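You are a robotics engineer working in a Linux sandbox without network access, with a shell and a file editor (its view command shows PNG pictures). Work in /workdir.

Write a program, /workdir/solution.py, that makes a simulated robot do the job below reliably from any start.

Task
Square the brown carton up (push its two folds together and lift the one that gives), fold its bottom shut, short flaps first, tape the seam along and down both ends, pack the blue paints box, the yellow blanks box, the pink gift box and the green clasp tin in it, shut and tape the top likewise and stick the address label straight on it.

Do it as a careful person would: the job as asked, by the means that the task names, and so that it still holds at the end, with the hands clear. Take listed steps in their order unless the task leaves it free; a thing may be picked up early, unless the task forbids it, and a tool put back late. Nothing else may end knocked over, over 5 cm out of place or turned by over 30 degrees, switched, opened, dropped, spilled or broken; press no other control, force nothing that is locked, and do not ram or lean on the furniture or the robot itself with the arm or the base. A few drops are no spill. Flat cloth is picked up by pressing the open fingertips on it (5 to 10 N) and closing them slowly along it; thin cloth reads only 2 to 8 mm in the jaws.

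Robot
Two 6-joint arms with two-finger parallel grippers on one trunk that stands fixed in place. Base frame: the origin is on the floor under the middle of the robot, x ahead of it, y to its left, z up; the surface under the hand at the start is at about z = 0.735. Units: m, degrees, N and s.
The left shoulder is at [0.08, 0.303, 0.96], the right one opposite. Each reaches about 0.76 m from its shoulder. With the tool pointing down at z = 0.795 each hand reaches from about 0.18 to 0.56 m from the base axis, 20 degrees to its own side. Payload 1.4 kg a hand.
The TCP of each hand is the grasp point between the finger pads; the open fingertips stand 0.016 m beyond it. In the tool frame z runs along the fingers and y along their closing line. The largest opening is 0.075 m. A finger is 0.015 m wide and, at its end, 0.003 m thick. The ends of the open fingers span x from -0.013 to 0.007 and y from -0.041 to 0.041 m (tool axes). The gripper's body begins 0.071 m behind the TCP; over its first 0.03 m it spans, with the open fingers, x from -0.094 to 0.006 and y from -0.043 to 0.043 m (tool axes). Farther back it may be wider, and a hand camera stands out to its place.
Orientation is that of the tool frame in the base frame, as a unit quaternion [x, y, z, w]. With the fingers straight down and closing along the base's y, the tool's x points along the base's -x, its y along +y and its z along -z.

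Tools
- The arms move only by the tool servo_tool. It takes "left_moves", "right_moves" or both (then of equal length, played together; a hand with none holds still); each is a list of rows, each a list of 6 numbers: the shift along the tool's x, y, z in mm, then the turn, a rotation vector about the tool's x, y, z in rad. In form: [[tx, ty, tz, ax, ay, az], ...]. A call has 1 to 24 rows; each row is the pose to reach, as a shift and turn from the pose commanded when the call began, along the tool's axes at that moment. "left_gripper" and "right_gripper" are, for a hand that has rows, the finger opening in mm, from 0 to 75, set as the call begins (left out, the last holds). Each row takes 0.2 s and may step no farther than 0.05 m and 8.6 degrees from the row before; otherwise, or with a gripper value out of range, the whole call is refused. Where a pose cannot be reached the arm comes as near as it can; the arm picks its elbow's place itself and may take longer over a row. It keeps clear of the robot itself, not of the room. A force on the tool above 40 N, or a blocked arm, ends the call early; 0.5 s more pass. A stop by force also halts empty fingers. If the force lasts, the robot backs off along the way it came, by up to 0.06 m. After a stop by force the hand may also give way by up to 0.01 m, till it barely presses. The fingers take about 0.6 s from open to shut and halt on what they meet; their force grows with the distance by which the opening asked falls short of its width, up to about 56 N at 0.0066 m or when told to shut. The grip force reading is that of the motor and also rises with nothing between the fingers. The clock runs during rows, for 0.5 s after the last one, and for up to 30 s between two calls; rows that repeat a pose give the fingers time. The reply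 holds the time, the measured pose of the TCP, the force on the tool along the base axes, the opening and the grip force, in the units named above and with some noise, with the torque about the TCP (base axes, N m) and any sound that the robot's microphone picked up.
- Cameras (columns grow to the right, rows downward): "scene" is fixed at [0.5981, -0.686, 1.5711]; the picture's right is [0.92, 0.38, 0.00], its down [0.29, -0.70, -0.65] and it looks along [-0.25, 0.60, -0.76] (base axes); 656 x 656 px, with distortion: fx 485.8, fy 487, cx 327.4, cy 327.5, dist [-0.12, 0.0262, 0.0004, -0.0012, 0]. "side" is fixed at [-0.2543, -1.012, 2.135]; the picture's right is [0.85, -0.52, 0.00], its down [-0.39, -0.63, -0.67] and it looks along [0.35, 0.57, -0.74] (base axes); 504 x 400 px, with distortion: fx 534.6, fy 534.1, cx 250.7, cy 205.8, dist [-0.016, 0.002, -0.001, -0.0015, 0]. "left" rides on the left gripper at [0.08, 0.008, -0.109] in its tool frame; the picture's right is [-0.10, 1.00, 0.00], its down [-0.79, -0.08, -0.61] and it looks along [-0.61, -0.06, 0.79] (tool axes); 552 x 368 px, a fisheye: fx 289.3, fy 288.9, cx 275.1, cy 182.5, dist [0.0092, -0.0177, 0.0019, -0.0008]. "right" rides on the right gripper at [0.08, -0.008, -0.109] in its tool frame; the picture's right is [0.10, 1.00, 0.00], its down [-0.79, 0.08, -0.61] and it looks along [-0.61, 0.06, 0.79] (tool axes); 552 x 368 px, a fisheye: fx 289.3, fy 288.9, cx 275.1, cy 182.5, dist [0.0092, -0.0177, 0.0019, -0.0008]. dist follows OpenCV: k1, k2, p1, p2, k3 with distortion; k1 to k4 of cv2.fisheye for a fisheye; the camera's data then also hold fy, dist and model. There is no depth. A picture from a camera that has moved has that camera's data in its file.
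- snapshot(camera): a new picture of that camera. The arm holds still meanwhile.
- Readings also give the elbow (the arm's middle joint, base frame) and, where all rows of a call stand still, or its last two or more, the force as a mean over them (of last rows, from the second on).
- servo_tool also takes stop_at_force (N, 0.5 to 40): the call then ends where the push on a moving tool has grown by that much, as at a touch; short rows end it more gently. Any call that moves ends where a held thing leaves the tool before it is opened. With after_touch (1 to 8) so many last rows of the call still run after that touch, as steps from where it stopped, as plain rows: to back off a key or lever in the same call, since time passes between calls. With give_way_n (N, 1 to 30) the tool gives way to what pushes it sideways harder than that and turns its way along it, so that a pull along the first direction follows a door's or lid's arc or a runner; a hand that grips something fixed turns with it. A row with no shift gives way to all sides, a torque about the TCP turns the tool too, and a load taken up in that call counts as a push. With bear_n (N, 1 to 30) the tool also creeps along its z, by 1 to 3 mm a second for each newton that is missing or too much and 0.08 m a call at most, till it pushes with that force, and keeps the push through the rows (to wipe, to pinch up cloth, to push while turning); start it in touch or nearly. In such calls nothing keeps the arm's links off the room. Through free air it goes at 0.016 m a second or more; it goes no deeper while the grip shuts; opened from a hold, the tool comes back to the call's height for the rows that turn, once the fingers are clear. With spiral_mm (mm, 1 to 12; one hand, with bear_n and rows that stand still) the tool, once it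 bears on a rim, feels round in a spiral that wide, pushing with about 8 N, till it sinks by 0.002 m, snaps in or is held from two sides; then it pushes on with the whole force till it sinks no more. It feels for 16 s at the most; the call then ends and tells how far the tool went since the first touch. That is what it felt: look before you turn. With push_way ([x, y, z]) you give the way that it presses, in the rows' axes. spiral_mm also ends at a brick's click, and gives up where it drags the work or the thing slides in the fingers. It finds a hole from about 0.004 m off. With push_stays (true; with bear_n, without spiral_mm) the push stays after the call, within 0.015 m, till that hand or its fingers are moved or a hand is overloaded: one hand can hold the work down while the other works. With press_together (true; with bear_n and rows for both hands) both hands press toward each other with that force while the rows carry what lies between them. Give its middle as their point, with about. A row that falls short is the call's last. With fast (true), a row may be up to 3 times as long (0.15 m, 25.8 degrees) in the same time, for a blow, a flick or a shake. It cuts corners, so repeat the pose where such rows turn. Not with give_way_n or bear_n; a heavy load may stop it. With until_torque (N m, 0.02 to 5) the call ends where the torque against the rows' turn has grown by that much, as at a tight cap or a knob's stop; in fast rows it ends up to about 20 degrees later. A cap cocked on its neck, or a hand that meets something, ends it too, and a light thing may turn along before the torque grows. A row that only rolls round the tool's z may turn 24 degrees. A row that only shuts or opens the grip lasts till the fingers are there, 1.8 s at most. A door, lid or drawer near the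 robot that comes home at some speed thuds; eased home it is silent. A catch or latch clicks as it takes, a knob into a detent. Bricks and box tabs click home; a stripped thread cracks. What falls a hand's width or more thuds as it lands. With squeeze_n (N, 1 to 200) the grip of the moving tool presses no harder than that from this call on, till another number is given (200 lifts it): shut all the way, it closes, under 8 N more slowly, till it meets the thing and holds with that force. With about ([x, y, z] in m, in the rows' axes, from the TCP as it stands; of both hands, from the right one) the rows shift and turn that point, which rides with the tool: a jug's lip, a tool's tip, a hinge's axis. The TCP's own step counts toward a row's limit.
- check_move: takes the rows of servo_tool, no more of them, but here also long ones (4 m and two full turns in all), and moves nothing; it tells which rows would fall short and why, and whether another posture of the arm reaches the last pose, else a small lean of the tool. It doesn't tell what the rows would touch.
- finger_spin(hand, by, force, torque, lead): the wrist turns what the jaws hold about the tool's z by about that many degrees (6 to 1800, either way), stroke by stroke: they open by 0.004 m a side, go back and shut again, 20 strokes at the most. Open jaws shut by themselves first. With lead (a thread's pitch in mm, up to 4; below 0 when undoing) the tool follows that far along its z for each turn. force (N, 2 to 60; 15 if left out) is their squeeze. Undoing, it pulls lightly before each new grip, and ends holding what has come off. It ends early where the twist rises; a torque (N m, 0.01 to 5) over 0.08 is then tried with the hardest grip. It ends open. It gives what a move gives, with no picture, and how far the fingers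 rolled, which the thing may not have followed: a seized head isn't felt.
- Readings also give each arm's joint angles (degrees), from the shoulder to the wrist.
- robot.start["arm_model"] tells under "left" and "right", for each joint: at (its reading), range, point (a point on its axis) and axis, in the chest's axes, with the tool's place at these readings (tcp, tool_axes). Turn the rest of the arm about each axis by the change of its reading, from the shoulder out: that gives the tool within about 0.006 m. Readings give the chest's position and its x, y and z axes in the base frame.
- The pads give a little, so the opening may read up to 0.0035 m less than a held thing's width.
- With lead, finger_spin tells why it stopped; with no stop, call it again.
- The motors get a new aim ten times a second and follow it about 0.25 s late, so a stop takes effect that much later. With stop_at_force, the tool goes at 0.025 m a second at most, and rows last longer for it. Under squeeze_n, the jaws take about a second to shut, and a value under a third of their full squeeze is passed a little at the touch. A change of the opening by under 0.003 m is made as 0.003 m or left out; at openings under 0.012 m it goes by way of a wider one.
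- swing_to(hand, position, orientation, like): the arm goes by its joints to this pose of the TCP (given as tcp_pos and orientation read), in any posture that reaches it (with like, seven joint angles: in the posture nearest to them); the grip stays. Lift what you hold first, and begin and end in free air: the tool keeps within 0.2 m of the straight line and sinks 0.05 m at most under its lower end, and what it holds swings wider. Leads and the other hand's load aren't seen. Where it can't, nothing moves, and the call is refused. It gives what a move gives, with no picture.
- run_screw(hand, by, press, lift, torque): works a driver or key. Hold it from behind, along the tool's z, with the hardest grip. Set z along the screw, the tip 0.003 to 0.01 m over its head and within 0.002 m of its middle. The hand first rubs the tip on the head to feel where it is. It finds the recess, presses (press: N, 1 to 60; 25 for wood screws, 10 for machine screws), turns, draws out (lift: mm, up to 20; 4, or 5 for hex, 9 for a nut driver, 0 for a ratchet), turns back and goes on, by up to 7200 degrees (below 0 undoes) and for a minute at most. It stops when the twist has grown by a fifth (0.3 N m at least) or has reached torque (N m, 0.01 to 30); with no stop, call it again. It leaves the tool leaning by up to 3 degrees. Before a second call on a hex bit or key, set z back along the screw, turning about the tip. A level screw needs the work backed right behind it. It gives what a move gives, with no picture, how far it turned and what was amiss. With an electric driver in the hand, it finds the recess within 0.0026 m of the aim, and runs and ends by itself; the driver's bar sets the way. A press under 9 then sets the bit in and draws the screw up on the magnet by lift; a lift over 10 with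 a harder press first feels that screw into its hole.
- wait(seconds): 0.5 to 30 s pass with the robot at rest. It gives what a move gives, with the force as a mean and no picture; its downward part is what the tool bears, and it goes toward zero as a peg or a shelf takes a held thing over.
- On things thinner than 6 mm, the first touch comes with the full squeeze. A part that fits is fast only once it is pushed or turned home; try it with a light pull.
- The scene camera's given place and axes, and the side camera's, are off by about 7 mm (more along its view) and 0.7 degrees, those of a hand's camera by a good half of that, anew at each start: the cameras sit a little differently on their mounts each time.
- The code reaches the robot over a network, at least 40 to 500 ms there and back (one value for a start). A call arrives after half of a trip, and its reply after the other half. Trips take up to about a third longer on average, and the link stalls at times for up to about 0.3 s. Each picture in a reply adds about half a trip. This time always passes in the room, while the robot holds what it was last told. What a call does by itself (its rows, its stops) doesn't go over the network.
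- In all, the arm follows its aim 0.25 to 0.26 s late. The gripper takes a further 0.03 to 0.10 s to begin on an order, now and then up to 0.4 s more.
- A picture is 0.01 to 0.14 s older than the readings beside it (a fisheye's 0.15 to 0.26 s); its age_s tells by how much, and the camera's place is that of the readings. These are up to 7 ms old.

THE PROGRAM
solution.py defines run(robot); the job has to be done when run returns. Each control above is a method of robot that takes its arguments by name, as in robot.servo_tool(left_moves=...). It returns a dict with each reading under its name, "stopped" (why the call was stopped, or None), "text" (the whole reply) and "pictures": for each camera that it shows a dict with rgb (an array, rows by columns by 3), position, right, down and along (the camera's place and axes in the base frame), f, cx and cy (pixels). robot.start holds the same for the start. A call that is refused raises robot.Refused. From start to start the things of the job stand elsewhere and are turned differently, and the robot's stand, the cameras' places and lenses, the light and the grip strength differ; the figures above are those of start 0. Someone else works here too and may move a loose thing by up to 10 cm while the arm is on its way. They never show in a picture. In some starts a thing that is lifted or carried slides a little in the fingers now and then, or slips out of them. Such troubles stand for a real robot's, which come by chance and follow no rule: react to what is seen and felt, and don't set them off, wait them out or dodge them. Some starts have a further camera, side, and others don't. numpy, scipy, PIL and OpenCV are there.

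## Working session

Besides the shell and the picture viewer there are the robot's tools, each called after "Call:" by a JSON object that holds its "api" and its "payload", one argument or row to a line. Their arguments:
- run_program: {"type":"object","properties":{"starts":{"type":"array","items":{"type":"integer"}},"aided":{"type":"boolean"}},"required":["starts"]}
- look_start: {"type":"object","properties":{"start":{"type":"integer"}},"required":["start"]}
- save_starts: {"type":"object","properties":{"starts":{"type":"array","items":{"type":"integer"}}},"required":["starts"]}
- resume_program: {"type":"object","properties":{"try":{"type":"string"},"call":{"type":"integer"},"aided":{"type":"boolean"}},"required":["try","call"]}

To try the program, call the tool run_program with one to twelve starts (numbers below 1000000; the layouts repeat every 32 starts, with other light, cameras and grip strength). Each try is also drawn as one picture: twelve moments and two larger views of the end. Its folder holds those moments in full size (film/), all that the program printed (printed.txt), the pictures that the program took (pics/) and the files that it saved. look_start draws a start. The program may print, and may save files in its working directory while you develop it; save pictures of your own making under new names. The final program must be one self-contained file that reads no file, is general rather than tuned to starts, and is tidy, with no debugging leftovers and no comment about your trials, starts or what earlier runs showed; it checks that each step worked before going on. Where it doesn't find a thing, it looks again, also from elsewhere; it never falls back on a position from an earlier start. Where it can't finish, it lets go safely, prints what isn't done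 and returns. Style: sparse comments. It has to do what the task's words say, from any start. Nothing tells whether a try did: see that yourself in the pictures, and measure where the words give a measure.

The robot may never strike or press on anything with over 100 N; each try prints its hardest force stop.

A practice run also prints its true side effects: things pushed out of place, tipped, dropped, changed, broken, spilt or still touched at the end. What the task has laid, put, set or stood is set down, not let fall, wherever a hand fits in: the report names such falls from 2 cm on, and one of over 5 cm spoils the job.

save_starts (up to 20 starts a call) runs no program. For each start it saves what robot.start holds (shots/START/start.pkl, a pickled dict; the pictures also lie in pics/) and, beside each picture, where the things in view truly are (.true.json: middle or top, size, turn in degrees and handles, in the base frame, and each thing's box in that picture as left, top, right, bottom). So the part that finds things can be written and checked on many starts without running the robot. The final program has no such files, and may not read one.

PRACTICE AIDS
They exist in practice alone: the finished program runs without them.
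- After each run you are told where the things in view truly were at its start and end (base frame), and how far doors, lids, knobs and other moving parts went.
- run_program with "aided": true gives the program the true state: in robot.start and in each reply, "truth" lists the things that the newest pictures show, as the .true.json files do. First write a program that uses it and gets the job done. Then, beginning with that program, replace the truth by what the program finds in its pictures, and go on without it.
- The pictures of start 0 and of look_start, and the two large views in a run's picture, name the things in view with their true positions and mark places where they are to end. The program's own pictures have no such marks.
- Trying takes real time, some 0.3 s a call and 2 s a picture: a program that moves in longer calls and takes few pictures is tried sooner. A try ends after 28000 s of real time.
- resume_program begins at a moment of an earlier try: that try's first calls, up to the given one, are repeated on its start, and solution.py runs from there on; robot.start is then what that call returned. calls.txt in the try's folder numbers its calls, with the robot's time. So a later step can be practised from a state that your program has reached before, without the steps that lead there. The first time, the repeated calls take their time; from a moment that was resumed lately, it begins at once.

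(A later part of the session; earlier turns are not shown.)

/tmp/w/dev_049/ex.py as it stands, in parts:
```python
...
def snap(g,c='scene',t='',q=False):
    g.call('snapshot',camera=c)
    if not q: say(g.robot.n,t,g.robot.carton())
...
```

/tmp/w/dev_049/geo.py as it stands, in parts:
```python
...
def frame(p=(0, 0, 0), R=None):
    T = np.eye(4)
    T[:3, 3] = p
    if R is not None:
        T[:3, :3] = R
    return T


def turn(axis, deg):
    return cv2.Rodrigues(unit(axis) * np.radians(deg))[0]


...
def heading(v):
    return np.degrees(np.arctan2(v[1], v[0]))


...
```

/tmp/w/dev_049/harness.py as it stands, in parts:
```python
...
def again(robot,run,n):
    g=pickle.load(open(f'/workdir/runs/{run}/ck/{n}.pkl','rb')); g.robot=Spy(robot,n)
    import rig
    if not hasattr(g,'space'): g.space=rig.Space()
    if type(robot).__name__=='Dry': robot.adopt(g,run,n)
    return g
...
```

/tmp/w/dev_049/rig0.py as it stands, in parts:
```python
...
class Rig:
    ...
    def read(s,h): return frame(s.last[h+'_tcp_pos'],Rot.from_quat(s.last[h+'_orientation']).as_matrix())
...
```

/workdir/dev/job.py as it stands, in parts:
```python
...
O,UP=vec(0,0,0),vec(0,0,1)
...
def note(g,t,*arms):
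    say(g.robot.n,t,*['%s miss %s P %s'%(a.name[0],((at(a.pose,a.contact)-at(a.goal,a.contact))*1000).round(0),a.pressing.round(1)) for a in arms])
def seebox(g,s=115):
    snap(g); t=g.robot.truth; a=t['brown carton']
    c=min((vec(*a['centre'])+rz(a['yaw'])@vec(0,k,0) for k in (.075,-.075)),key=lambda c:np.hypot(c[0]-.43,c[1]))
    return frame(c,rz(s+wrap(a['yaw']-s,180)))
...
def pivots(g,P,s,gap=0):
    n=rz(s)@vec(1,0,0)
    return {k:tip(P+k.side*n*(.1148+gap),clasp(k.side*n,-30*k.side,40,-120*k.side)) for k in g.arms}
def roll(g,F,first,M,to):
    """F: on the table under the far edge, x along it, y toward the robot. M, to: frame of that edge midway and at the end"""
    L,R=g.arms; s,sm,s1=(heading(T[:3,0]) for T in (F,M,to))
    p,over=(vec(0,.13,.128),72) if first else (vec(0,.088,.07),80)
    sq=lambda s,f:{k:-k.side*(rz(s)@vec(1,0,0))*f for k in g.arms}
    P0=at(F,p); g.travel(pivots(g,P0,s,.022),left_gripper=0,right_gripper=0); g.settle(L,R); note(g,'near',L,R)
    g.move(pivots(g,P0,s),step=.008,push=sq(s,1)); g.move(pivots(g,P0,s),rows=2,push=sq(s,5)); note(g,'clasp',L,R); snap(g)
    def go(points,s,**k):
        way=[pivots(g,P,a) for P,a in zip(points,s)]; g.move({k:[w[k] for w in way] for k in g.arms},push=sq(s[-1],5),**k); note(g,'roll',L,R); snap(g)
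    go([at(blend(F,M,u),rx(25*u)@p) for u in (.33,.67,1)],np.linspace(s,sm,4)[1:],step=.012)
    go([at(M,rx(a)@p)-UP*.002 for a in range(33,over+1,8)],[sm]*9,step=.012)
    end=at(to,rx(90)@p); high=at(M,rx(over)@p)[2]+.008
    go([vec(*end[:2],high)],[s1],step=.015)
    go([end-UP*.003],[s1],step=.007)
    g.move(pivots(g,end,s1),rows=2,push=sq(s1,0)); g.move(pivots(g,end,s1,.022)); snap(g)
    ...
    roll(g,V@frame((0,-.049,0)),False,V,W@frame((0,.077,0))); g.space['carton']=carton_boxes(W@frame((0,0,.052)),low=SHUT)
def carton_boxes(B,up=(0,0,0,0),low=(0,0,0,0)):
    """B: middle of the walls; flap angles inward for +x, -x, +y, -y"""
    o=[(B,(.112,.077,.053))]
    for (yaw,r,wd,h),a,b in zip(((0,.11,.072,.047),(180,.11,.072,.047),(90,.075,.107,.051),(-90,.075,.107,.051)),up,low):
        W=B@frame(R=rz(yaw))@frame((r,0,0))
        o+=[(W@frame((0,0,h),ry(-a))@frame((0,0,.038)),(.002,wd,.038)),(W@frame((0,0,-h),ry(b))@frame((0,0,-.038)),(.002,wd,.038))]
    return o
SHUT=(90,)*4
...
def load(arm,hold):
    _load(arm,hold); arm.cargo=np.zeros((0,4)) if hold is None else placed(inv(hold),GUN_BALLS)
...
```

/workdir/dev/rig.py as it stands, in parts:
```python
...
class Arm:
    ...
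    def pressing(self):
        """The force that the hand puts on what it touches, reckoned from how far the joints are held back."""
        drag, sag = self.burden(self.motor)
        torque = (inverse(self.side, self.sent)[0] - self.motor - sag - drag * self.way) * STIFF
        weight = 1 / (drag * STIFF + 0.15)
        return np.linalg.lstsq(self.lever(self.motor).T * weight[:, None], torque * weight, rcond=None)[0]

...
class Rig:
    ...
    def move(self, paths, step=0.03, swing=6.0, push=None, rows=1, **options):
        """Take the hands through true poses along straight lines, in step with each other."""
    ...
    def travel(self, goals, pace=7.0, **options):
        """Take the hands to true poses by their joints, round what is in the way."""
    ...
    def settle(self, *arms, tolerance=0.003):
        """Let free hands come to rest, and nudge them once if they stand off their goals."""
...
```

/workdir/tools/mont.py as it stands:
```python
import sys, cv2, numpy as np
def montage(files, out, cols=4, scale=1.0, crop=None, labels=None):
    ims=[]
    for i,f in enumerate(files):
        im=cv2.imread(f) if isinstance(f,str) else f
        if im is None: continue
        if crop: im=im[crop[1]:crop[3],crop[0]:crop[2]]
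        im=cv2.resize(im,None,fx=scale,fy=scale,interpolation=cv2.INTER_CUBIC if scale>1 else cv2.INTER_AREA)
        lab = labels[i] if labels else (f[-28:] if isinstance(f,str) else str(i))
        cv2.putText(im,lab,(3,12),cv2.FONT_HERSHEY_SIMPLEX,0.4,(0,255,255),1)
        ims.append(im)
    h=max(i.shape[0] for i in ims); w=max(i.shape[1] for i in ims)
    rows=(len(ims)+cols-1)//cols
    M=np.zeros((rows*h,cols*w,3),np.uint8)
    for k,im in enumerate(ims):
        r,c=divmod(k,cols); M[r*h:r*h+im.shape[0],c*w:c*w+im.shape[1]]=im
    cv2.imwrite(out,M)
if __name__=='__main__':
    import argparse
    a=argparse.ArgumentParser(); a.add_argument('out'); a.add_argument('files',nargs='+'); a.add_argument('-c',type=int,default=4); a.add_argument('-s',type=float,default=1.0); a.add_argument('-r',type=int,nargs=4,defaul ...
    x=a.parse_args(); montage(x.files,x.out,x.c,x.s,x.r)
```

Call:
{"api": "resume_program", "payload": {
  "try": "048_start10",
  "call": 232,
  "aided": true
}}

```text
start 10: the program ran to its end; ended at 556 s after 127 calls; force stops 1, the hardest at 43 N; side effects: none; picture: runs/050_start10/film.png
truly, at the start (base frame, m): brown carton middle [0.423, 0.124, 0.737], turned -90.0 degrees; blue paints box middle [0.332, 0.482, 0.754], turned -51.0 degrees; brown carton inside top [0.378, 0.124, 0.813], turned -90.0 degrees; yellow blanks box middle [0.291, 0.311, 0.752], turned 64.0 degrees; pink gift box middle [0.424, 0.381, 0.749], turned 3.0 degrees; green clasp tin middle [0.391, -0.422, 0.752], turned -113.0 degrees; address label middle [0.558, 0.384, 0.81], turned -90.0 degrees; brown carton back bottom flap middle [0.334, -0.026, 0.746], turned to 0.0 degrees (shut 90.0, open 0.0); brown carton back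 wall middle [0.423, -0.026, 0.746], turned to 178.0 degrees (shut 90.0, open 0.0); brown carton right wall middle [0.423, -0.061, 0.739], turned to 2.0 degrees (shut 90.0, open 0.0); brown carton front bottom flap middle [0.334, 0.124, 0.737], turned to 0.0 degrees (shut 90.0, open 0.0); brown carton left bottom flap middle [0.338, 0.159, 0.743], turned to 0.0 degrees (shut 90.0, open 0.0); brown carton back top flap middle [0.512, -0.026, 0.746], turned to 0.0 degrees (shut 90.0, open 0.0); brown carton left wall middle [0.423, 0.159, 0.743], turned to 2.0 degrees (shut 90.0, open 0.0); red tape gun middle [0.446, -0.252, 0.764], turned 2.0 degrees; brown carton front top flap middle [0.512, 0.124, 0.737], turned to 0.0 degrees (shut 90.0, open 0.0)
truly, at the end (base frame, m): brown carton middle [0.332, -0.068, 0.861], turned -68.0 degrees; blue paints box middle [0.398, -0.095, 0.932], turned -66.0 degrees; brown carton inside top [0.403, -0.039, 0.906], turned -68.0 degrees; yellow blanks box middle [0.453, -0.105, 0.938], turned -74.0 degrees; pink gift box middle [0.417, -0.111, 0.972], turned -75.0 degrees; green clasp tin middle [0.401, -0.003, 0.937], turned 20.0 degrees; address label middle [0.558, 0.384, 0.81], turned -90.0 degrees; brown carton right wall middle [0.445, -0.14, 0.861], turned to 91.4 degrees (shut 90.0, open 0.0); brown carton right bottom flap middle [0.43, -0.106, 0.904], turned to 95.1 degrees (shut 90.0, open 0.0); brown carton front bottom flap middle [0.368, -0.053, 0.912], turned to 90.5 degrees (shut 90.0, open 0.0); brown carton right top flap middle [0.444, -0.14, 0.776], turned to 1.3 degrees (shut 90.0, open 0.0); brown carton front top flap middle [0.332, -0.068, 0.773], turned to 1.0 degrees (shut 90.0, open 0.0); brown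 carton left wall middle [0.36, 0.066, 0.861], turned to 91.4 degrees (shut 90.0, open 0.0); brown carton back bottom flap middle [0.438, -0.02, 0.911], turned to 90.3 degrees (shut 90.0, open 0.0); brown carton left bottom flap middle [0.375, 0.032, 0.906], turned to 93.5 degrees (shut 90.0, open 0.0); red tape gun middle [0.526, -0.399, 0.764], turned -83.0 degrees
truly, parts that move: brown carton back bottom flap turns from 90 (shut) to 0 (open) degrees: 0 at the start, 0 to 90.5 on the way, 90.3 at the end; brown carton back wall turns from 90 (shut) to 0 (open) degrees: 178 at the start, 88.6 to 178 on the way, 88.6 at the end; brown carton right wall turns from 90 (shut) to 0 (open) degrees: 2 at the start, 2 to 91.4 on the way, 91.4 at the end; brown carton front bottom flap turns from 90 (shut) to 0 (open) degrees: 0 at the start, 0 to 90.5 on the way, 90.5 at the end; brown carton left bottom flap turns from 90 (shut) to 0 (open) degrees: 0 at the start, 0 to 94.3 on the way, 93.5 at the end; brown carton back top flap turns from 90 (shut) to 0 (open) degrees: 0 at the start, 0 to 18.7 on the way, 17.7 at the end; brown carton left wall turns from 90 (shut) to 0 (open) degrees: 2 at the start, 2 to 91.4 on the way, 91.4 at the end; brown carton front top flap turns from 90 (shut) to 0 (open) degrees: 0 at the start, -10 to 2.4 on the way, 1 at the end
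```

```bash
cd /workdir && cat tools/last.sh; head -42 runs/050_start10/log.txt | sed -E 's/ (bbfk|fbf|lbf|rbf|lw|rw|bwk)=[0-9.]*//g' | cut -c1-170; ls runs/050_start10/snaps | grep png | head -30 | tr '\n' ' '; python3 tools/mont.py v/a.png $(ls runs/050_start10/snaps/*.png | head -12) -c 4 -s 1.0 -r 200 130 560 430
```

```text
#!/bin/bash
# usage: last.sh [cols scale x0 y0 x1 y1]
cd /workdir; d=$(ls -d runs/* | sort -V | tail -1); echo $d; cat $d/log.txt | cut -c1-260 | tail -${TAIL:-60}
f=$(ls $d/snaps/*${CAM}.png 2>/dev/null | tail -${N:-12})
[ -n "$f" ] && python3 tools/mont.py v/a.png $f -c ${1:-4} -s ${2:-0.6} ${3:+-r $3 $4 $5 $6}
233  C[0.37, -0.052, 0.861] y-51 t90
236 near l miss [-0.  2. -0.] P [ 1.6 -1.6 -2.2] r miss [-0. -0. -0.] P [ 0.2  0.2 -0.3]
238 clasp l miss [-1.  4. -1.] P [ 5.  -6.  -2.3] r miss [ 4. -1.  1.] P [-3.9  3.8 -0.1]
239  C[0.373, -0.052, 0.862] y-50 t90
240 roll l miss [ 3.  6. -3.] P [ 0.4 -6.5 -0.1] r miss [-3. -1. -1.] P [ 0.1  6.2 -0.7]
241  C[0.32, -0.005, 0.904] y-81 t108
242 roll l miss [3. 1. 3.] P [ 1.2 -6.2 -1.3] r miss [ 6. -2.  2.] P [-1.5  5.4 -0.7]
243  C[0.453, 0.01, 0.928] y-81 t141
244 roll l miss [ 0.  2. -1.] P [ 1.4 -6.2 -0.5] r miss [ 2. -3. -1.] P [-0.2  6.7 -0.9]
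245  C[0.407, 0.004, 0.928] y-82 t129
246 roll l miss [2. 3. 1.] P [ 1.3 -6.3 -0.6] r miss [ 4. -3.  2.] P [-0.4  7.  -1.7]
247  C[0.4, 0.003, 0.92] y-83 t124
250  C[0.27, -0.034, 0.861] y-77 t90
252 near l miss [ 0. -1.  2.] P [-0.2  0.8  0.7] r miss [1. 1. 1.] P [-0.  -0.3 -0.1]
254 clasp l miss [-4.  3. -4.] P [ 1.1 -5.7  0.2] r miss [ 4. -2. -0.] P [-1.1  5.5 -0.1]
255  C[0.269, -0.028, 0.861] y-76 t90 ltf=3.9 rtf=3.2
256 roll l miss [-0.  2. -2.] P [ 0.7 -5.5  0.2] r miss [ 3. -2. -1.] P [-1.1  5.3  0.2]
257  C[0.242, -0.029, 0.857] y-78 t74 ltf=4 rtf=3.3
258 roll l miss [-3.  0. -1.] P [ 1.5 -5.7 -0.8] r miss [ 0. -2. -2.] P [-1.3  4.1  1.5]
259  C[0.33, -0.019, 0.856] y-77 t73 ltf=4 rtf=3.3
260 roll l miss [-5. -2. -0.] P [ 5.1 -7.1 -3. ] r miss [ 5. -2. -1.] P [-2.8  4.4  0.2]
261  C[0.296, -0.059, 0.852] y-64 t68 ltf=4 rtf=3.3
262 roll l miss [-2.  1. -1.] P [ 3.4 -6.  -1.3] r miss [-1. -2. -3.] P [-1.8  5.1  0.1]
263  C[0.302, -0.054, 0.862] y-64 t83 ltf=4 rtf=3.4
266  C[0.304, -0.047, 0.861] y-66 t90
268  C[0.304, -0.047, 0.861] y-66 t90
[ 0.373 -0.016  0.861]
== checkpoint 268 
269  C[0.304, -0.047, 0.861] y-66 t90
blue paints box width 0.0448
275 lifted l miss [2. 1. 0.] P [-0.7 -0.3  1. ]
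280  C[0.304, -0.047, 0.861] y-66 t90
283 in l miss [ 38. -39.  83.] P [ -0.4  -4.8 -16.1]
  [284] servo_tool stopped in row 6 (left hand): the arm was blocked (hand on something outside); the commanded pose is now the measured one []
284 down l miss [0. 0. 0.] P [ 0.2 -0.4 -1.4]
285  C[0.358, -0.128, 0.861] y-72 t90
  [287] servo_tool stopped in row 15 (left hand): the arm was blocked (hand on something outside); the commanded pose is now the measured one []
287 set l miss [0. 0. 0.] P [ 0.1 -0.  -1.1]
290  C[0.328, -0.072, 0.861] y-71 t90
290 blue paints box {'centre': [0.391, -0.086, 0.933], 'size': [0.095, 0.045, 0.038], 'yaw': -69.0, 'tilt': 0, 'foot_top_z': [0.914, 0.952], 'n': 290}
   in box [-71.  11. 198.]
== checkpoint 290 
0233_scene.png 0239_scene.png 0241_scene.png 0243_scene.png 0245_scene.png 0247_scene.png 0250_scene.png 0255_scene.png 0257_scene.png 0259_scene.png 0261_scene.png 0263_scene.png 0266_scene.png 0268_scene.png 0269_scene.png 0280_scene.png 0285_scene.png 0290_scene.png 0291_scene.png 0303_scene.png 0307_scene.png 0311_scene.png 0312_scene.png 0325_scene.png 0329_scene.png 0333_scene.png 0335_scene.png 0346_scene.png 0351_scene.png 0356_scene.png 
```

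View /workdir/v/a.png

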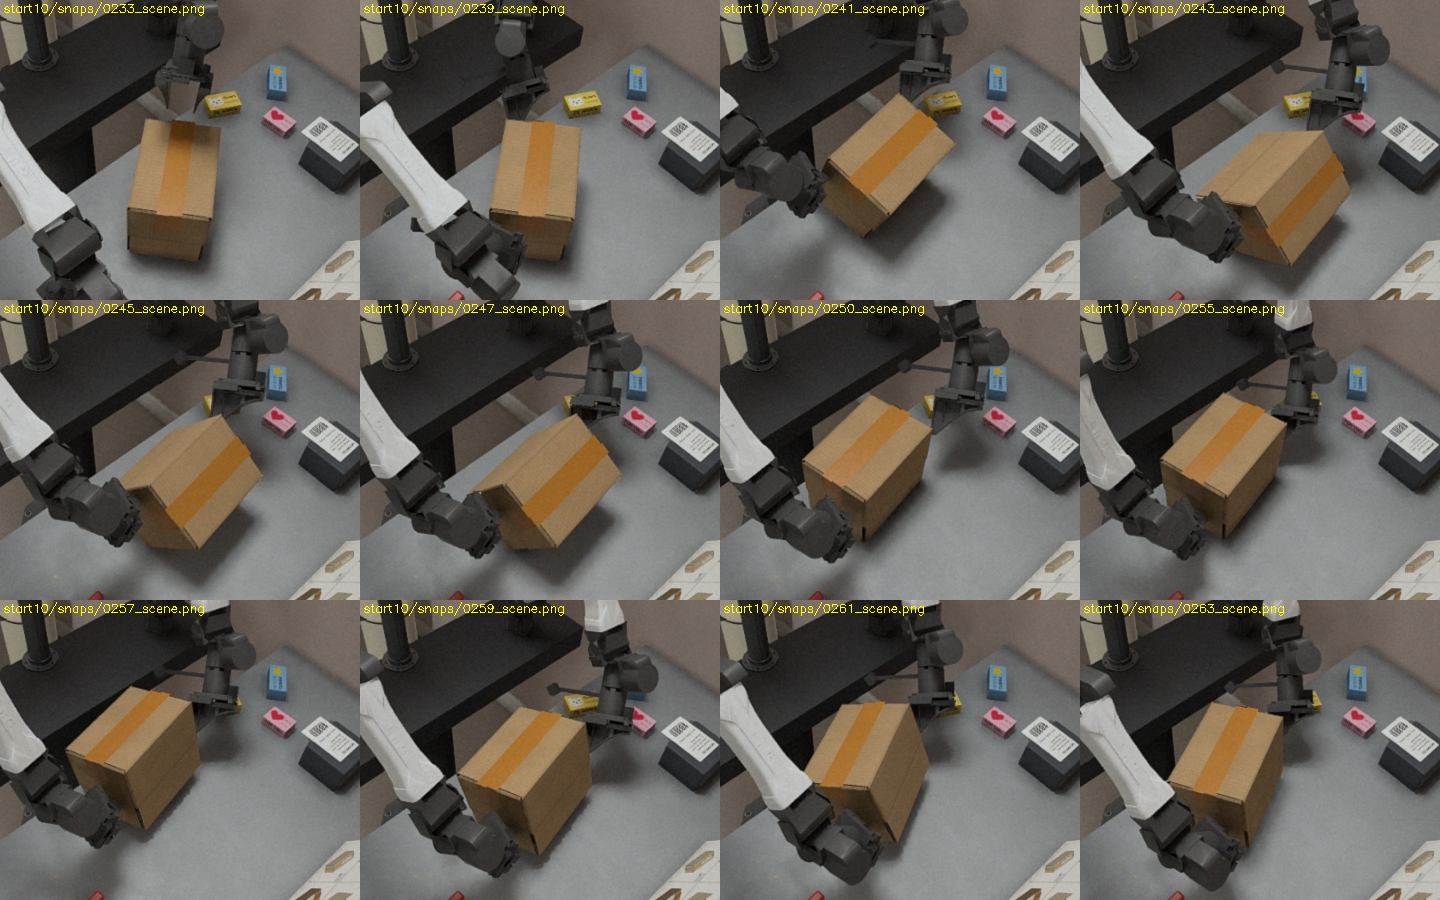

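```bash
cd /workdir && cat >> dev/job.py <<'E'
def full(g):
    """the carton's true 6-dof frame from the wall middles; z towards the top flaps"""
    t=g.robot.truth; M={'':(0,.075,0),' back wall':(0,-.075,0),' left wall':(-.11,0,0),' right wall':(.11,0,0)}
    a=t['brown carton']; P=[(M[k],t['brown carton'+k]['centre']) for k in M if t.get('brown carton'+k,{}).get('n',-9)==g.robot.n]
    if a['n']!=g.robot.n: return None
    X=rz(a['yaw'])@vec(1,0,0); R0=np.column_stack([X,np.cross(UP,X),UP])
    return a,P
E
python3 - <<'E'
import pickle
for n in (233,241,243,245,250):
    p,t=pickle.load(open(f'/workdir/runs/050_start10/snaps/{n:04d}_scene.pkl','rb'))
    print(n,[(x['name'].replace('brown carton',''),x.get('centre'),x.get('yaw'),x.get('tilt')) for x in t if 'carton' in x['name']])
E
python3 tools/mont.py v/a.png runs/050_start10/snaps/02{39,41,43,45}_scene.png -c 2 -s 2.5 -r 250 150 530 410
```

```text
233 [('', [0.37, -0.052, 0.861], -51.0, 90), (' inside', None, -51.0, None), (' left bottom flap', [0.383, 0.056, 0.905], None, None), (' left wall', [0.359, 0.085, 0.861], None, None), (' front bottom flap', [0.4, -0.028, 0.912], None, None), (' back bottom flap', [0.458, 0.023, 0.912], None, None), (' back wall', [0.487, 0.047, 0.861], None, None), (' left top flap', [0.359, 0.084, 0.777], None, None), (' right bottom flap', [0.474, -0.06, 0.905], None, None), (' front top flap', [0.37, -0.052, 0.773], None, None)]
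241 [('', [0.32, -0.005, 0.904], -81.0, 108), (' inside', None, -81.0, None), (' left wall', [0.374, 0.119, 0.88], None, None), (' right wall', [0.41, -0.102, 0.88], None, None), (' left bottom flap', [0.395, 0.084, 0.921], None, None), (' right bottom flap', [0.416, -0.062, 0.921], None, None), (' left top flap', [0.348, 0.114, 0.799], None, None), (' right top flap', [0.383, -0.106, 0.799], None, None), (' front bottom flap', [0.372, 0.003, 0.94], None, None), (' front top flap', [0.292, -0.009, 0.819], None, None), (' back bottom flap', [0.443, 0.019, 0.915], None, None)]
243 [('', [0.453, 0.01, 0.928], -81.0, 141), (' inside', None, -81.0, None), (' right wall', [0.517, -0.091, 0.868], None, None), (' left wall', [0.483, 0.13, 0.868], None, None), (' right bottom flap', [0.544, -0.049, 0.896], None, None), (' left bottom flap', [0.524, 0.097, 0.895], None, None), (' right top flap', [0.451, -0.101, 0.815], None, None), (' left top flap', [0.418, 0.12, 0.815], None, None), (' front bottom flap', [0.515, 0.02, 0.93], None, None), (' front top flap', [0.384, 0.0, 0.872], None, None), (' back bottom flap', [0.563, 0.031, 0.869], None, None)]
245 [('', [0.407, 0.004, 0.928], -82.0, 129), (' inside', None, -82.0, None), (' right wall', [0.482, -0.097, 0.879], None, None), (' left wall', [0.451, 0.125, 0.879], None, None), (' right bottom flap', [0.503, -0.056, 0.914], None, None), (' left bottom flap', [0.485, 0.091, 0.913], None, None), (' right top flap', [0.428, -0.104, 0.813], None, None), (' left top flap', [0.398, 0.118, 0.813], None, None), (' front bottom flap', [0.468, 0.012, 0.943], None, None), (' front top flap', [0.352, -0.004, 0.859], None, None), (' back bottom flap', [0.527, 0.024, 0.894], None, None)]
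250 [('', [0.27, -0.034, 0.861], -77.0, 90), (' inside', None, -77.0, None), (' right wall', [0.369, -0.124, 0.861], None, None), (' left wall', [0.32, 0.094, 0.861], None, None), (' right bottom flap', [0.36, -0.087, 0.905], None, None), (' left bottom flap', [0.329, 0.057, 0.906], None, None), (' right top flap', [0.369, -0.124, 0.777], None, None), (' left top flap', [0.32, 0.094, 0.777], None, None), (' back wall', [0.419, 0.004, 0.861], None, None), (' back bottom flap', [0.382, -0.005, 0.912], None, None), (' front bottom flap', [0.307, -0.026, 0.912], None, None)]
```

View /workdir/v/a.png

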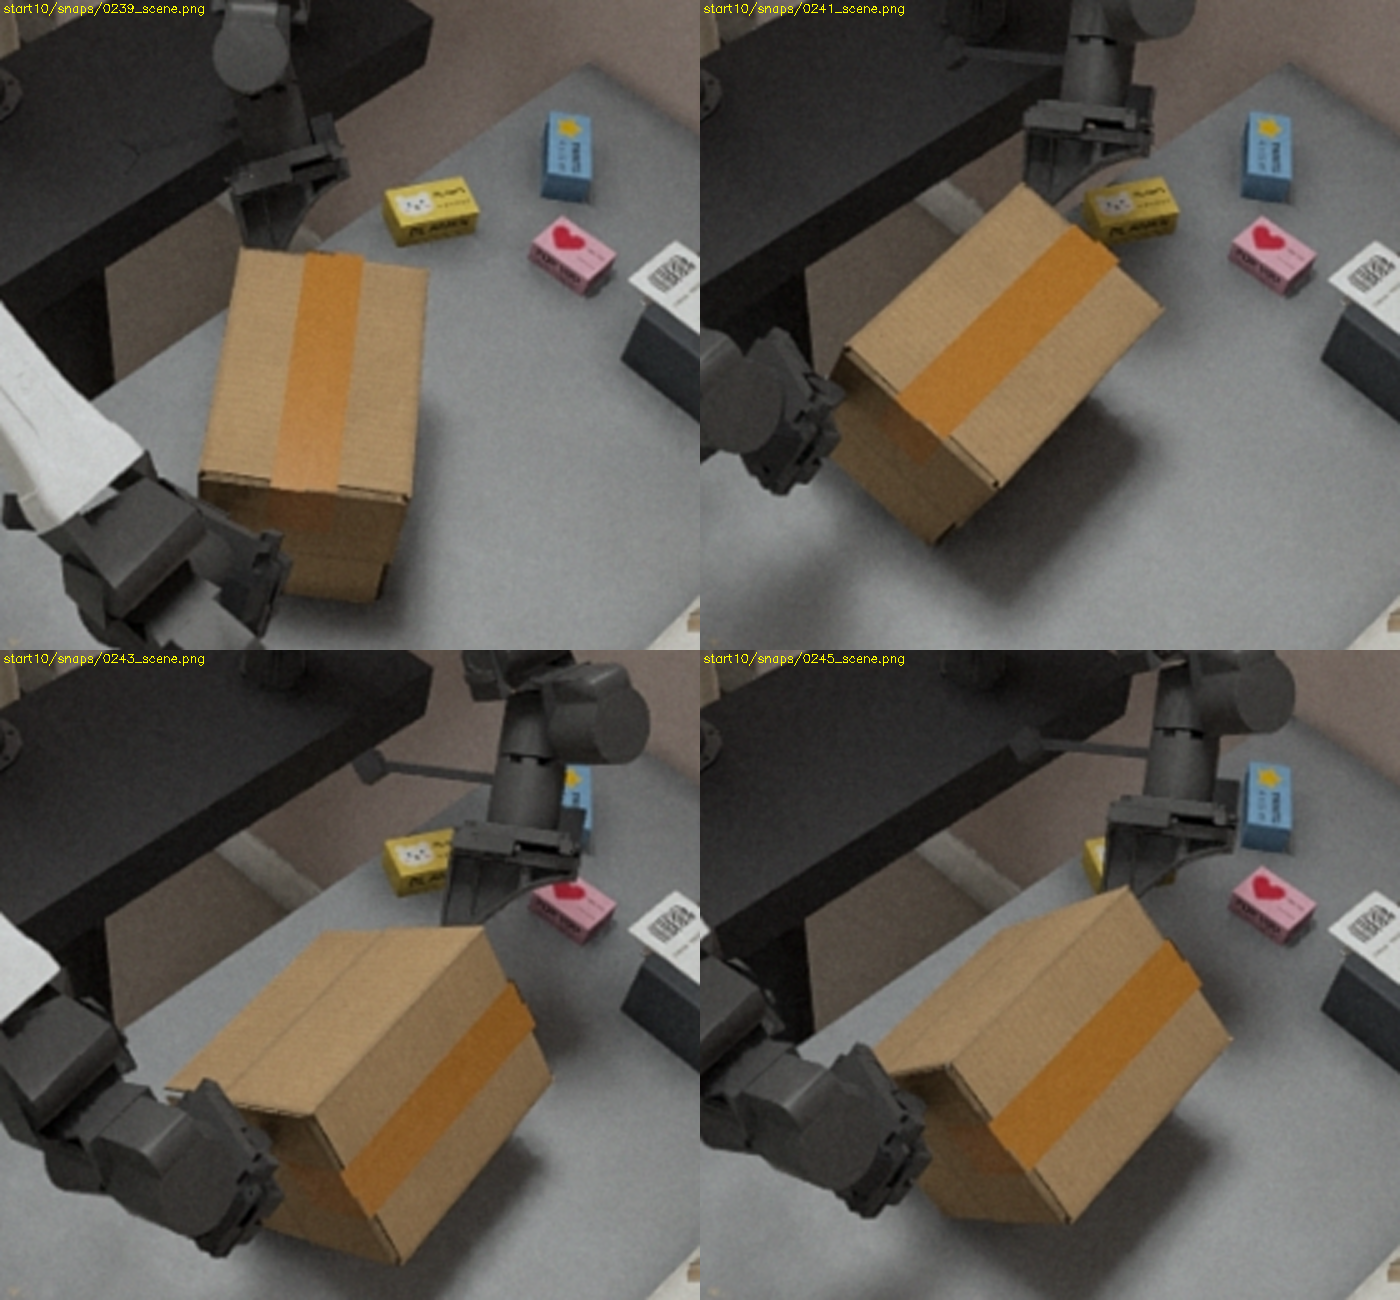

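```bash
cd /workdir && cat > solution.py <<'E'
import sys; sys.path.insert(0,'/workdir/dev')
from job import *
@guarded
def run(robot):
    g=again(robot,'050_start10',232) if 0 else again(robot,'048_start10',232); L,R=g.arms
    B=seebox(g); s=heading(B[:3,0]); F=frame((*B[:2,3],TABLE),rz(s))@frame((0,-.077,0)); g.space['carton']=carton_boxes(B,SHUT)
    sq=lambda s,f:{k:-k.side*(rz(s)@vec(1,0,0))*f for k in g.arms}
    def where(t):
        snap(g,q=1); T=g.robot.truth; c=(vec(*T['brown carton left wall']['centre'])+vec(*T['brown carton right wall']['centre']))/2; a=T['brown carton']
        Rm=rz(a['yaw']+180)@rx(a['tilt']-90); say(g.robot.n,t,'tilt',a['tilt']-90,'c',c,[((at(k.pose,TIP)-c)@Rm*1000).round(0) for k in g.arms],[k.pressing.round(1) for k in g.arms],[T[k]['now'] for k in T if 'top flap' in k])
    P0=at(F,(0,.13,.128)); g.travel(pivots(g,P0,s,.022),left_gripper=0,right_gripper=0); g.settle(L,R)
    g.move(pivots(g,P0,s),step=.008,push=sq(s,1)); g.move(pivots(g,P0,s),rows=2,push=sq(s,4)); where('clasp')
    for z,a in ((.15,118),(.17,108),(.185,98),(.20,98),(.22,98)):
        g.move(pivots(g,vec(.42,0,TABLE+z),a),step=.012,push=sq(a,4)); where(z)
    P=vec(.42,0,TABLE+.22)
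    for f in (3,2.2):
        g.move(pivots(g,P,98),rows=2,push=sq(98,f)); where(f)
    g.move(pivots(g,P,98),rows=2,push=sq(98,4))
    for a in (25,50):
        g.move({k:frame(P)@frame(R=turn(rz(98)@vec(1,0,0),a))@frame(-P)@T for k,T in pivots(g,P,98).items()}); where(('turn',a))
E
python3 tools/dry.py; tail -3 /tmp/dry/log.txt | cut -c1-200
```

```text
EXC /solution.py", line 12, in run
    g.move(pivots(g,P0,s),step=.008,push=sq(s,1)); g.move(pivots(g,P0,s),rows=2,push=sq(s,4)); where('clasp')
                                                                                               ~~~~~^^^^^^^^^
  File "/workdir/solution.py", line 9, in where
    snap(g,q=1); T=g.robot.truth; c=(vec(*T['brown carton left wall']['centre'])+vec(*T['brown carton right wall']['centre']))/2; a=T['brown carton']
                                                                                      ~^^^^^^^^^^^^^^^^^^^^^^^^^^^
KeyError: 'brown carton right wall'

dry seconds 7.2
KeyError: 'brown carton right wall'

real time 0
```

Call:
{"api": "resume_program", "payload": {
  "try": "048_start10",
  "call": 232,
  "aided": true
}}

```text
start 10: the program ran to its end; ended at 357 s after 24 calls; force stops 0; side effects: none; picture: runs/051_start10/film.png
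truly, at the start (base frame, m): brown carton middle [0.423, 0.124, 0.737], turned -90.0 degrees; blue paints box middle [0.332, 0.482, 0.754], turned -51.0 degrees; brown carton inside top [0.378, 0.124, 0.813], turned -90.0 degrees; yellow blanks box middle [0.291, 0.311, 0.752], turned 64.0 degrees; pink gift box middle [0.424, 0.381, 0.749], turned 3.0 degrees; green clasp tin middle [0.391, -0.422, 0.752], turned -113.0 degrees; address label middle [0.558, 0.384, 0.81], turned -90.0 degrees; brown carton back bottom flap middle [0.334, -0.026, 0.746], turned to 0.0 degrees (shut 90.0, open 0.0); brown carton back wall middle [0.423, -0.026, 0.746], turned to 178.0 degrees (shut 90.0, open 0.0); brown carton right wall middle [0.423, -0.061, 0.739], turned to 2.0 degrees (shut 90.0, open 0.0); brown carton front bottom flap middle [0.334, 0.124, 0.737], turned to 0.0 degrees (shut 90.0, open 0.0); brown carton left bottom flap middle [0.338, 0.159, 0.743], turned to 0.0 degrees (shut 90.0, open 0.0); brown carton back top flap middle [0.512, -0.026, 0.746], turned to 0.0 degrees (shut 90.0, open 0.0); brown carton left wall middle [0.423, 0.159, 0.743], turned to 2.0 degrees (shut 90.0, open 0.0); red tape gun middle [0.446, -0.252, 0.764], turned 2.0 degrees; brown carton front top flap middle [0.512, 0.124, 0.737], turned to 0.0 degrees (shut 90.0, open 0.0)
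truly, at the end (base frame, m): brown carton middle [0.447, 0.002, 0.89], turned -81.0 degrees; blue paints box middle [0.332, 0.482, 0.754], turned -51.0 degrees; brown carton inside top [0.491, 0.009, 0.814], turned -81.0 degrees; yellow blanks box middle [0.291, 0.311, 0.752], turned 64.0 degrees; pink gift box middle [0.424, 0.381, 0.749], turned 3.0 degrees; green clasp tin middle [0.391, -0.422, 0.752], turned -113.0 degrees; address label middle [0.558, 0.384, 0.81], turned -90.0 degrees; brown carton front top flap middle [0.359, -0.012, 0.89], turned to 0.1 degrees (shut 90.0, open 0.0); brown carton right wall middle [0.465, -0.107, 0.813], turned to 91.4 degrees (shut 90.0, open 0.0); brown carton left wall middle [0.429, 0.114, 0.814], turned to 91.4 degrees (shut 90.0, open 0.0); brown carton right top flap middle [0.381, -0.12, 0.814], turned to -0.0 degrees (shut 90.0, open 0.0); brown carton left top flap middle [0.345, 0.1, 0.814], turned to 0.9 degrees (shut 90.0, open 0.0); brown carton right bottom flap middle [0.503, -0.062, 0.815], turned to 93.1 degrees (shut 90.0, open 0.0); brown carton left bottom flap middle [0.48, 0.084, 0.813], turned to 92.6 degrees (shut 90.0, open 0.0); brown carton front bottom flap middle [0.497, 0.01, 0.852], turned to 90.2 degrees (shut 90.0, open 0.0); brown carton back bottom flap middle [0.496, 0.014, 0.775], turned to 90.4 degrees (shut 90.0, open 0.0)
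truly, parts that move: brown carton back bottom flap turns from 90 (shut) to 0 (open) degrees: 0 at the start, 0 to 90.5 on the way, 90.4 at the end; brown carton back wall turns from 90 (shut) to 0 (open) degrees: 178 at the start, 88.6 to 178 on the way, 88.6 at the end; brown carton right wall turns from 90 (shut) to 0 (open) degrees: 2 at the start, 2 to 91.4 on the way, 91.4 at the end; brown carton front bottom flap turns from 90 (shut) to 0 (open) degrees: 0 at the start, 0 to 90.3 on the way, 90.2 at the end; brown carton left bottom flap turns from 90 (shut) to 0 (open) degrees: 0 at the start, 0 to 94.3 on the way, 92.6 at the end; brown carton back top flap turns from 90 (shut) to 0 (open) degrees: 0 at the start, 0 to 0 on the way, 0 at the end; brown carton left wall turns from 90 (shut) to 0 (open) degrees: 2 at the start, 2 to 91.4 on the way, 91.4 at the end; brown carton front top flap turns from 90 (shut) to 0 (open) degrees: 0 at the start, -0.1 to 0.1 on the way, 0.1 at the end
EXC f'the {arm.name} hand cannot reach there')
rig.Failure: the right hand cannot reach there
```

```bash
cd /workdir && sed 's/array//g' runs/051_start10/log.txt | cut -c1-220
```

```text
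233  C[0.37, -0.052, 0.861] y-51 t90 bbfk=90.5 bwk=88.6 fbf=90.3 lbf=94.3 lw=91.4 rbf=94.9
239 clasp tilt 0 c [ 0.431 -0.001  0.861] [([119.,  54.,  -0.]), ([-119.,   58.,    3.])] [([ 4.4, -5.2, -2.3]), ([-3.3,  3.4, -0.3])] [0.9, 0.0, -0.0]
241 0.15 tilt 8 c [0.464 0.029 0.871] [([115.,  50.,   6.]), ([-118.,   57.,    6.])] [([ 4.2, -6.6, -2.9]), ([-1.6,  3.4, -0.3])] [0.9, -0.1, -0.0]
243 0.17 tilt 19 c [0.467 0.018 0.88 ] [([117.,  49.,   8.]), ([-115.,   60.,    5.])] [([ 0.8, -4.1,  0.5]), ([-1.3,  3.9, -0.2])] [0.9, -0.1, -0.0]
245 0.185 tilt 31 c [0.465 0.008 0.883] [([117.,  52.,  11.]), ([-117.,   61.,    8.])] [([-0.6, -4.1,  0.6]), ([ 0.2,  5.2, -1. ])] [0.9, -0.1, -0.0]
247 0.2 tilt 70 c [ 0.386 -0.005  0.871] [([117.,  46.,  54.]), ([-117.,   47.,   56.])] [([ 0.6, -4.8, -0. ]), ([-0.9,  4.3, -0.3])] [0.9, -0.1, -0.0]
249 0.22 tilt 76 c [0.425 0.001 0.887] [([117.,  65.,  13.]), ([-117.,   66.,   14.])] [([ 0.5, -4.9, -0.3]), ([-0.9,  4.6, -0.4])] [0.9, -0.1, -0.0]
251 3 tilt 75 c [0.426 0.001 0.887] [([118.,  65.,  11.]), ([-118.,   66.,   11.])] [([ 1. , -4.4, -0.6]), ([-0.1,  4. , -0.3])] [0.9, -0.1, -0.0]
253 2.2 tilt 86 c [0.443 0.002 0.817] [([119., 137., -11.]), ([-116.,  138.,  -17.])] [([ 1.4, -3.9, -0.9]), ([ 0. ,  3.3, -0.4])] [0.9, 0.1, -0.0]
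256 ('turn', 25) tilt 90 c [0.447 0.004 0.813] [([105., 149., -23.]), ([-102.,  147.,  -26.])] [([-0.8, -0.6, -0.4]), ([-1.4, -0. , -0. ])] [0.9, 0.1, -0.0]
Traceback (most recent call last):
  File "/workdir/dev/harness.py", line 51, in run
    try: f(robot)
         ~^^^^^^^
  File "solution.py", line 20, in run
    g.move({k:frame(P)@frame(R=turn(rz(98)@vec(1,0,0),a))@frame(-P)@T for k,T in pivots(g,P,98).items()}); where(('turn',a))
    ~~~~~~^^^^^^^^^^^^^^^^^^^^^^^^^^^^^^^^^^^^^^^^^^^^^^^^^^^^^^^^^^^^^^^^^^^^^^^^^^^^^^^^^^^^^^^^^^^^^^^
  File "/workdir/dev/rig.py", line 232, in move
    raise Failure(f'the {arm.name} hand cannot reach there')
rig.Failure: the right hand cannot reach there

real time 49
```

```bash
cd /workdir && python3 - <<'E'
s=open('dev/job.py').read()
a=s.index("def roll(g"); b=s.index("def carton_boxes")
s=s[:a]+'''def roll(g,P0,s,high,P1,s1):
    """hang the carton between two fingertips, let it swing round, set it down"""
    L,R=g.arms; sq=lambda s,f:{k:-k.side*(rz(s)@vec(1,0,0))*f for k in g.arms}
    g.travel(pivots(g,P0,s,.022),left_gripper=0,right_gripper=0); g.settle(L,R)
    g.move(pivots(g,P0,s),step=.008,push=sq(s,1)); g.move(pivots(g,P0,s),rows=2,push=sq(s,6)); note(g,'clasp',L,R)
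    top=vec(*P1[:2],TABLE+high)
    g.move(pivots(g,top-UP*.03,98),step=.012,push=sq(98,6)); g.move(pivots(g,top,98),step=.008); g.move(pivots(g,top,s1),rows=8,push=sq(s1,6)); snap(g)
    g.move(pivots(g,P1,s1),step=.009); note(g,'down',L,R); snap(g)
    g.move(pivots(g,P1,s1),rows=2,push=sq(s1,0)); g.move(pivots(g,P1,s1,.022)); snap(g)
def flip(g,B,W):
    s=heading(B[:3,0]); g.space['carton']=carton_boxes(B,SHUT); V=frame(W[:3,3],rz(98))
    roll(g,at(B,(0,.05,-.006)),s,.205,at(V,(0,0,.128)),98); g.space['carton']=[(V@frame((0,.03,.077)),(.112,.09,.077))]
    roll(g,at(V,(0,.027,.075)),98,.14,at(W,(0,0,.083)),heading(W[:3,0])); g.space['carton']=carton_boxes(W@frame((0,0,.052)),low=SHUT)
'''+s[b:]
open('dev/job.py','w').write(s)
E
cp runs/050_start10/solution.py . ; sed -i 's/say(B\[:3,3\]); keep(g)/say(B[:3,3]); keep(g)\n    if B[2,3]>.8: return/' solution.py; UP=1 python3 tools/dry.py | tail -3
```

```text
dry seconds 154.20000000000002
```

Call:
{"api": "resume_program", "payload": {
  "try": "048_start10",
  "call": 232,
  "aided": true
}}

```text
start 10: the program ran to its end; ended at 516 s after 116 calls; force stops 0; side effects: none; picture: runs/052_start10/film.png
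truly, at the start (base frame, m): brown carton middle [0.423, 0.124, 0.737], turned -90.0 degrees; blue paints box middle [0.332, 0.482, 0.754], turned -51.0 degrees; brown carton inside top [0.378, 0.124, 0.813], turned -90.0 degrees; yellow blanks box middle [0.291, 0.311, 0.752], turned 64.0 degrees; pink gift box middle [0.424, 0.381, 0.749], turned 3.0 degrees; green clasp tin middle [0.391, -0.422, 0.752], turned -113.0 degrees; address label middle [0.558, 0.384, 0.81], turned -90.0 degrees; brown carton back bottom flap middle [0.334, -0.026, 0.746], turned to 0.0 degrees (shut 90.0, open 0.0); brown carton back wall middle [0.423, -0.026, 0.746], turned to 178.0 degrees (shut 90.0, open 0.0); brown carton right wall middle [0.423, -0.061, 0.739], turned to 2.0 degrees (shut 90.0, open 0.0); brown carton front bottom flap middle [0.334, 0.124, 0.737], turned to 0.0 degrees (shut 90.0, open 0.0); brown carton left bottom flap middle [0.338, 0.159, 0.743], turned to 0.0 degrees (shut 90.0, open 0.0); brown carton back top flap middle [0.512, -0.026, 0.746], turned to 0.0 degrees (shut 90.0, open 0.0); brown carton left wall middle [0.423, 0.159, 0.743], turned to 2.0 degrees (shut 90.0, open 0.0); red tape gun middle [0.446, -0.252, 0.764], turned 2.0 degrees; brown carton front top flap middle [0.512, 0.124, 0.737], turned to 0.0 degrees (shut 90.0, open 0.0)
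truly, at the end (base frame, m): brown carton middle [0.518, -0.078, 0.787], turned -85.0 degrees; blue paints box middle [0.412, -0.137, 0.761], turned -88.0 degrees; brown carton inside top [0.442, -0.084, 0.743], turned -85.0 degrees; yellow blanks box middle [0.493, -0.142, 0.759], turned -85.0 degrees; pink gift box middle [0.433, 0.377, 0.749], turned 5.0 degrees; green clasp tin middle [0.418, -0.108, 0.797], turned -4.0 degrees; address label middle [0.558, 0.384, 0.81], turned -90.0 degrees; brown carton right top flap middle [0.451, -0.194, 0.872], turned to 0.0 degrees (shut 90.0, open 0.0); brown carton back top flap middle [0.365, -0.087, 0.876], turned to -0.0 degrees (shut 90.0, open 0.0); brown carton right wall middle [0.45, -0.194, 0.787], turned to 91.4 degrees (shut 90.0, open 0.0); brown carton back wall middle [0.365, -0.087, 0.787], turned to 88.6 degrees (shut 90.0, open 0.0); brown carton right bottom flap middle [0.448, -0.156, 0.74], turned to 89.8 degrees (shut 90.0, open 0.0); brown carton front top flap middle [0.523, -0.078, 0.876], turned to -6.9 degrees (shut 90.0, open 0.0); brown carton back bottom flap middle [0.403, -0.084, 0.737], turned to 90.1 degrees (shut 90.0, open 0.0); red tape gun middle [0.526, -0.398, 0.764], turned -83.0 degrees; brown carton left top flap middle [0.434, 0.005, 0.864], turned to 39.7 degrees (shut 90.0, open 0.0)
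truly, parts that move: brown carton back bottom flap turns from 90 (shut) to 0 (open) degrees: 0 at the start, 0 to 90.5 on the way, 90.1 at the end; brown carton back wall turns from 90 (shut) to 0 (open) degrees: 178 at the start, 88.6 to 178 on the way, 88.6 at the end; brown carton right wall turns from 90 (shut) to 0 (open) degrees: 2 at the start, 2 to 91.4 on the way, 91.4 at the end; brown carton front bottom flap turns from 90 (shut) to 0 (open) degrees: 0 at the start, 0 to 90.3 on the way, 90.1 at the end; brown carton left bottom flap turns from 90 (shut) to 0 (open) degrees: 0 at the start, 0 to 94.3 on the way, 90.2 at the end; brown carton back top flap turns from 90 (shut) to 0 (open) degrees: 0 at the start, 0 to 0.9 on the way, -0 at the end; brown carton left wall turns from 90 (shut) to 0 (open) degrees: 2 at the start, 2 to 91.4 on the way, 91.4 at the end; brown carton front top flap turns from 90 (shut) to 0 (open) degrees: 0 at the start, -18.4 to 0.3 on the way, -6.9 at the end
```

```bash
cd /workdir && sed -E 's/ (bbfk|fbf|lbf|rbf|lw|rw|bwk)=[0-9.]*//g' runs/052_start10/log.txt | cut -c1-170; python3 tools/mont.py v/a.png $(ls runs/052_start10/snaps/*.png | tail -13) -c 5 -s 1.0 -r 230 120 510 400
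```

```text
233  C[0.37, -0.052, 0.861] y-51 t90
238 clasp l miss [-2.  3. -1.] P [ 6.9 -7.3 -3.5] r miss [ 5. -0.  2.] P [-4.5  4.5 -0.7]
242  C[0.42, 0.009, 0.951] y-82 t180
243 down l miss [0. 4. 2.] P [  3.4 -10.2  -3.7] r miss [ 5. -0.  3.] P [-1.6  5.3  0.3]
244  C[0.427, 0.009, 0.89] y-80 t180
247  C[0.427, 0.009, 0.89] y-80 t180
251 clasp l miss [-2.  3. -4.] P [ 1.4 -7.2 -0.3] r miss [ 2. -2. -4.] P [-1.6  5.6  0.9]
255  C[0.483, 0.028, 0.809] y-68 t73
256 down l miss [-2. -0.  0.] P [ 2.7 -5.6  0. ] r miss [ 3. -2.  3.] P [-2.   6.6 -1. ]
257  C[0.498, 0.035, 0.787] y-66 t90
260  C[0.498, 0.036, 0.787] y-66 t90
262  C[0.498, 0.036, 0.787] y-66 t90
[0.429 0.005 0.787]
== checkpoint 262 
263  C[0.498, 0.036, 0.787] y-66 t90
blue paints box width 0.0448
269 lifted l miss [4. 4. 1.] P [-0.3 -0.6 -0.7]
273  C[0.498, 0.036, 0.787] y-66 t90
276 in l miss [1. 0. 1.] P [-0.1  0.1  0.7]
277 down l miss [-3.  3. -1.] P [ 0.4 -0.8 -0.6]
278  C[0.498, 0.036, 0.787] y-66 t90
279 set l miss [-1.  1.  0.] P [ 0.1 -0.5 -0.8]
282  C[0.497, 0.036, 0.787] y-66 t90
282 blue paints box {'centre': [0.412, -0.063, 0.761], 'size': [0.095, 0.045, 0.038], 'yaw': -66.0, 'tilt': 0, 'foot_top_z': [0.742, 0.78], 'n': 282}
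   in box [-55.  44.  26.]
== checkpoint 282 
283  C[0.497, 0.036, 0.787] y-66 t90
yellow blanks box width 0.0493
290 lifted l miss [7. 1. 3.] P [-1.2 -0.9  0.3]
295  C[0.497, 0.036, 0.787] y-66 t90
298 in l miss [-2.  1. -3.] P [-0.4  0.4  0.8]
299 down l miss [-3.  3. -2.] P [ 0.1 -0.   0.4]
300  C[0.497, 0.036, 0.787] y-66 t90
301 set l miss [-1.  1.  3.] P [ 0.1 -0.1 -0.2]
304  C[0.499, 0.036, 0.787] y-66 t90
304 yellow blanks box {'centre': [0.491, -0.035, 0.759], 'size': [0.085, 0.05, 0.034], 'yaw': -67.0, 'tilt': 0, 'foot_top_z': [0.742, 0.776], 'n': 304}
   in box [-62. -41.  24.]
== checkpoint 304 
305  C[0.499, 0.036, 0.787] y-66 t90
pink gift box width 0.049
311 lifted l miss [6. 2. 3.] P [-0.7 -0.4 -1.5]
  [312] servo_tool stopped in row 1 (left hand): the held thing left the tool; the commanded pose is now the measured one []
314  C[0.499, 0.036, 0.787] y-66 t90
318 in l miss [ 4. -3. 15.] P [ 0.9  0.8 -7. ]
319 down l miss [15. -9. 55.] P [  2.3   0.5 -13.8]
320  C[0.511, -0.106, 0.787] y-74 t83 ltf=56.2
321 set l miss [18. -5. 64.] P [  2.2  -0.2 -14. ]
324  C[0.518, -0.11, 0.787] y-85 t90 ftf=-6.9 ltf=34.3
324 pink gift box {'centre': [0.433, 0.377, 0.749], 'size': [0.07, 0.05, 0.028], 'yaw': 5.0, 'tilt': 0, 'foot_top_z': [0.735, 0.763], 'n': 324}
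   in box [ 338. -153.   14.]
== checkpoint 324 
326  C[0.518, -0.11, 0.787] y-85 t90 ftf=-6.9 ltf=34.3
green clasp tin width 0.0461
333 lifted r miss [ 6. -2.  3.] P [-0.5  0.1 -1.3]
338  C[0.518, -0.11, 0.787] y-85 t90 ftf=-6.9 ltf=34.3
340 in r miss [ 1. -1. -1.] P [-0.3  0.2  0.1]
341 down r miss [ 5. -7. 27.] P [  1.6   2.3 -12.5]
342  C[0.518, -0.083, 0.787] y-86 t90 ftf=-6.9 ltf=70 rtf=-2.6
343 set r miss [  4. -15.  32.] P [  2.1   3.2 -15.5]
346  C[0.518, -0.078, 0.787] y-85 t90 ftf=-6.9 ltf=39.7
346 green clasp tin {'centre': [0.418, -0.108, 0.797], 'size': [0.047, 0.047, 0.034], 'yaw': -4.0, 'tilt': 0, 'foot_top_z': [0.78, 0.814], 'n': 346}
   in box [11. 24. 62.]
== checkpoint 346 
348  C[0.518, -0.078, 0.787] y-85 t90 ftf=-6.9 ltf=39.7
== checkpoint 348 
real time 177
```

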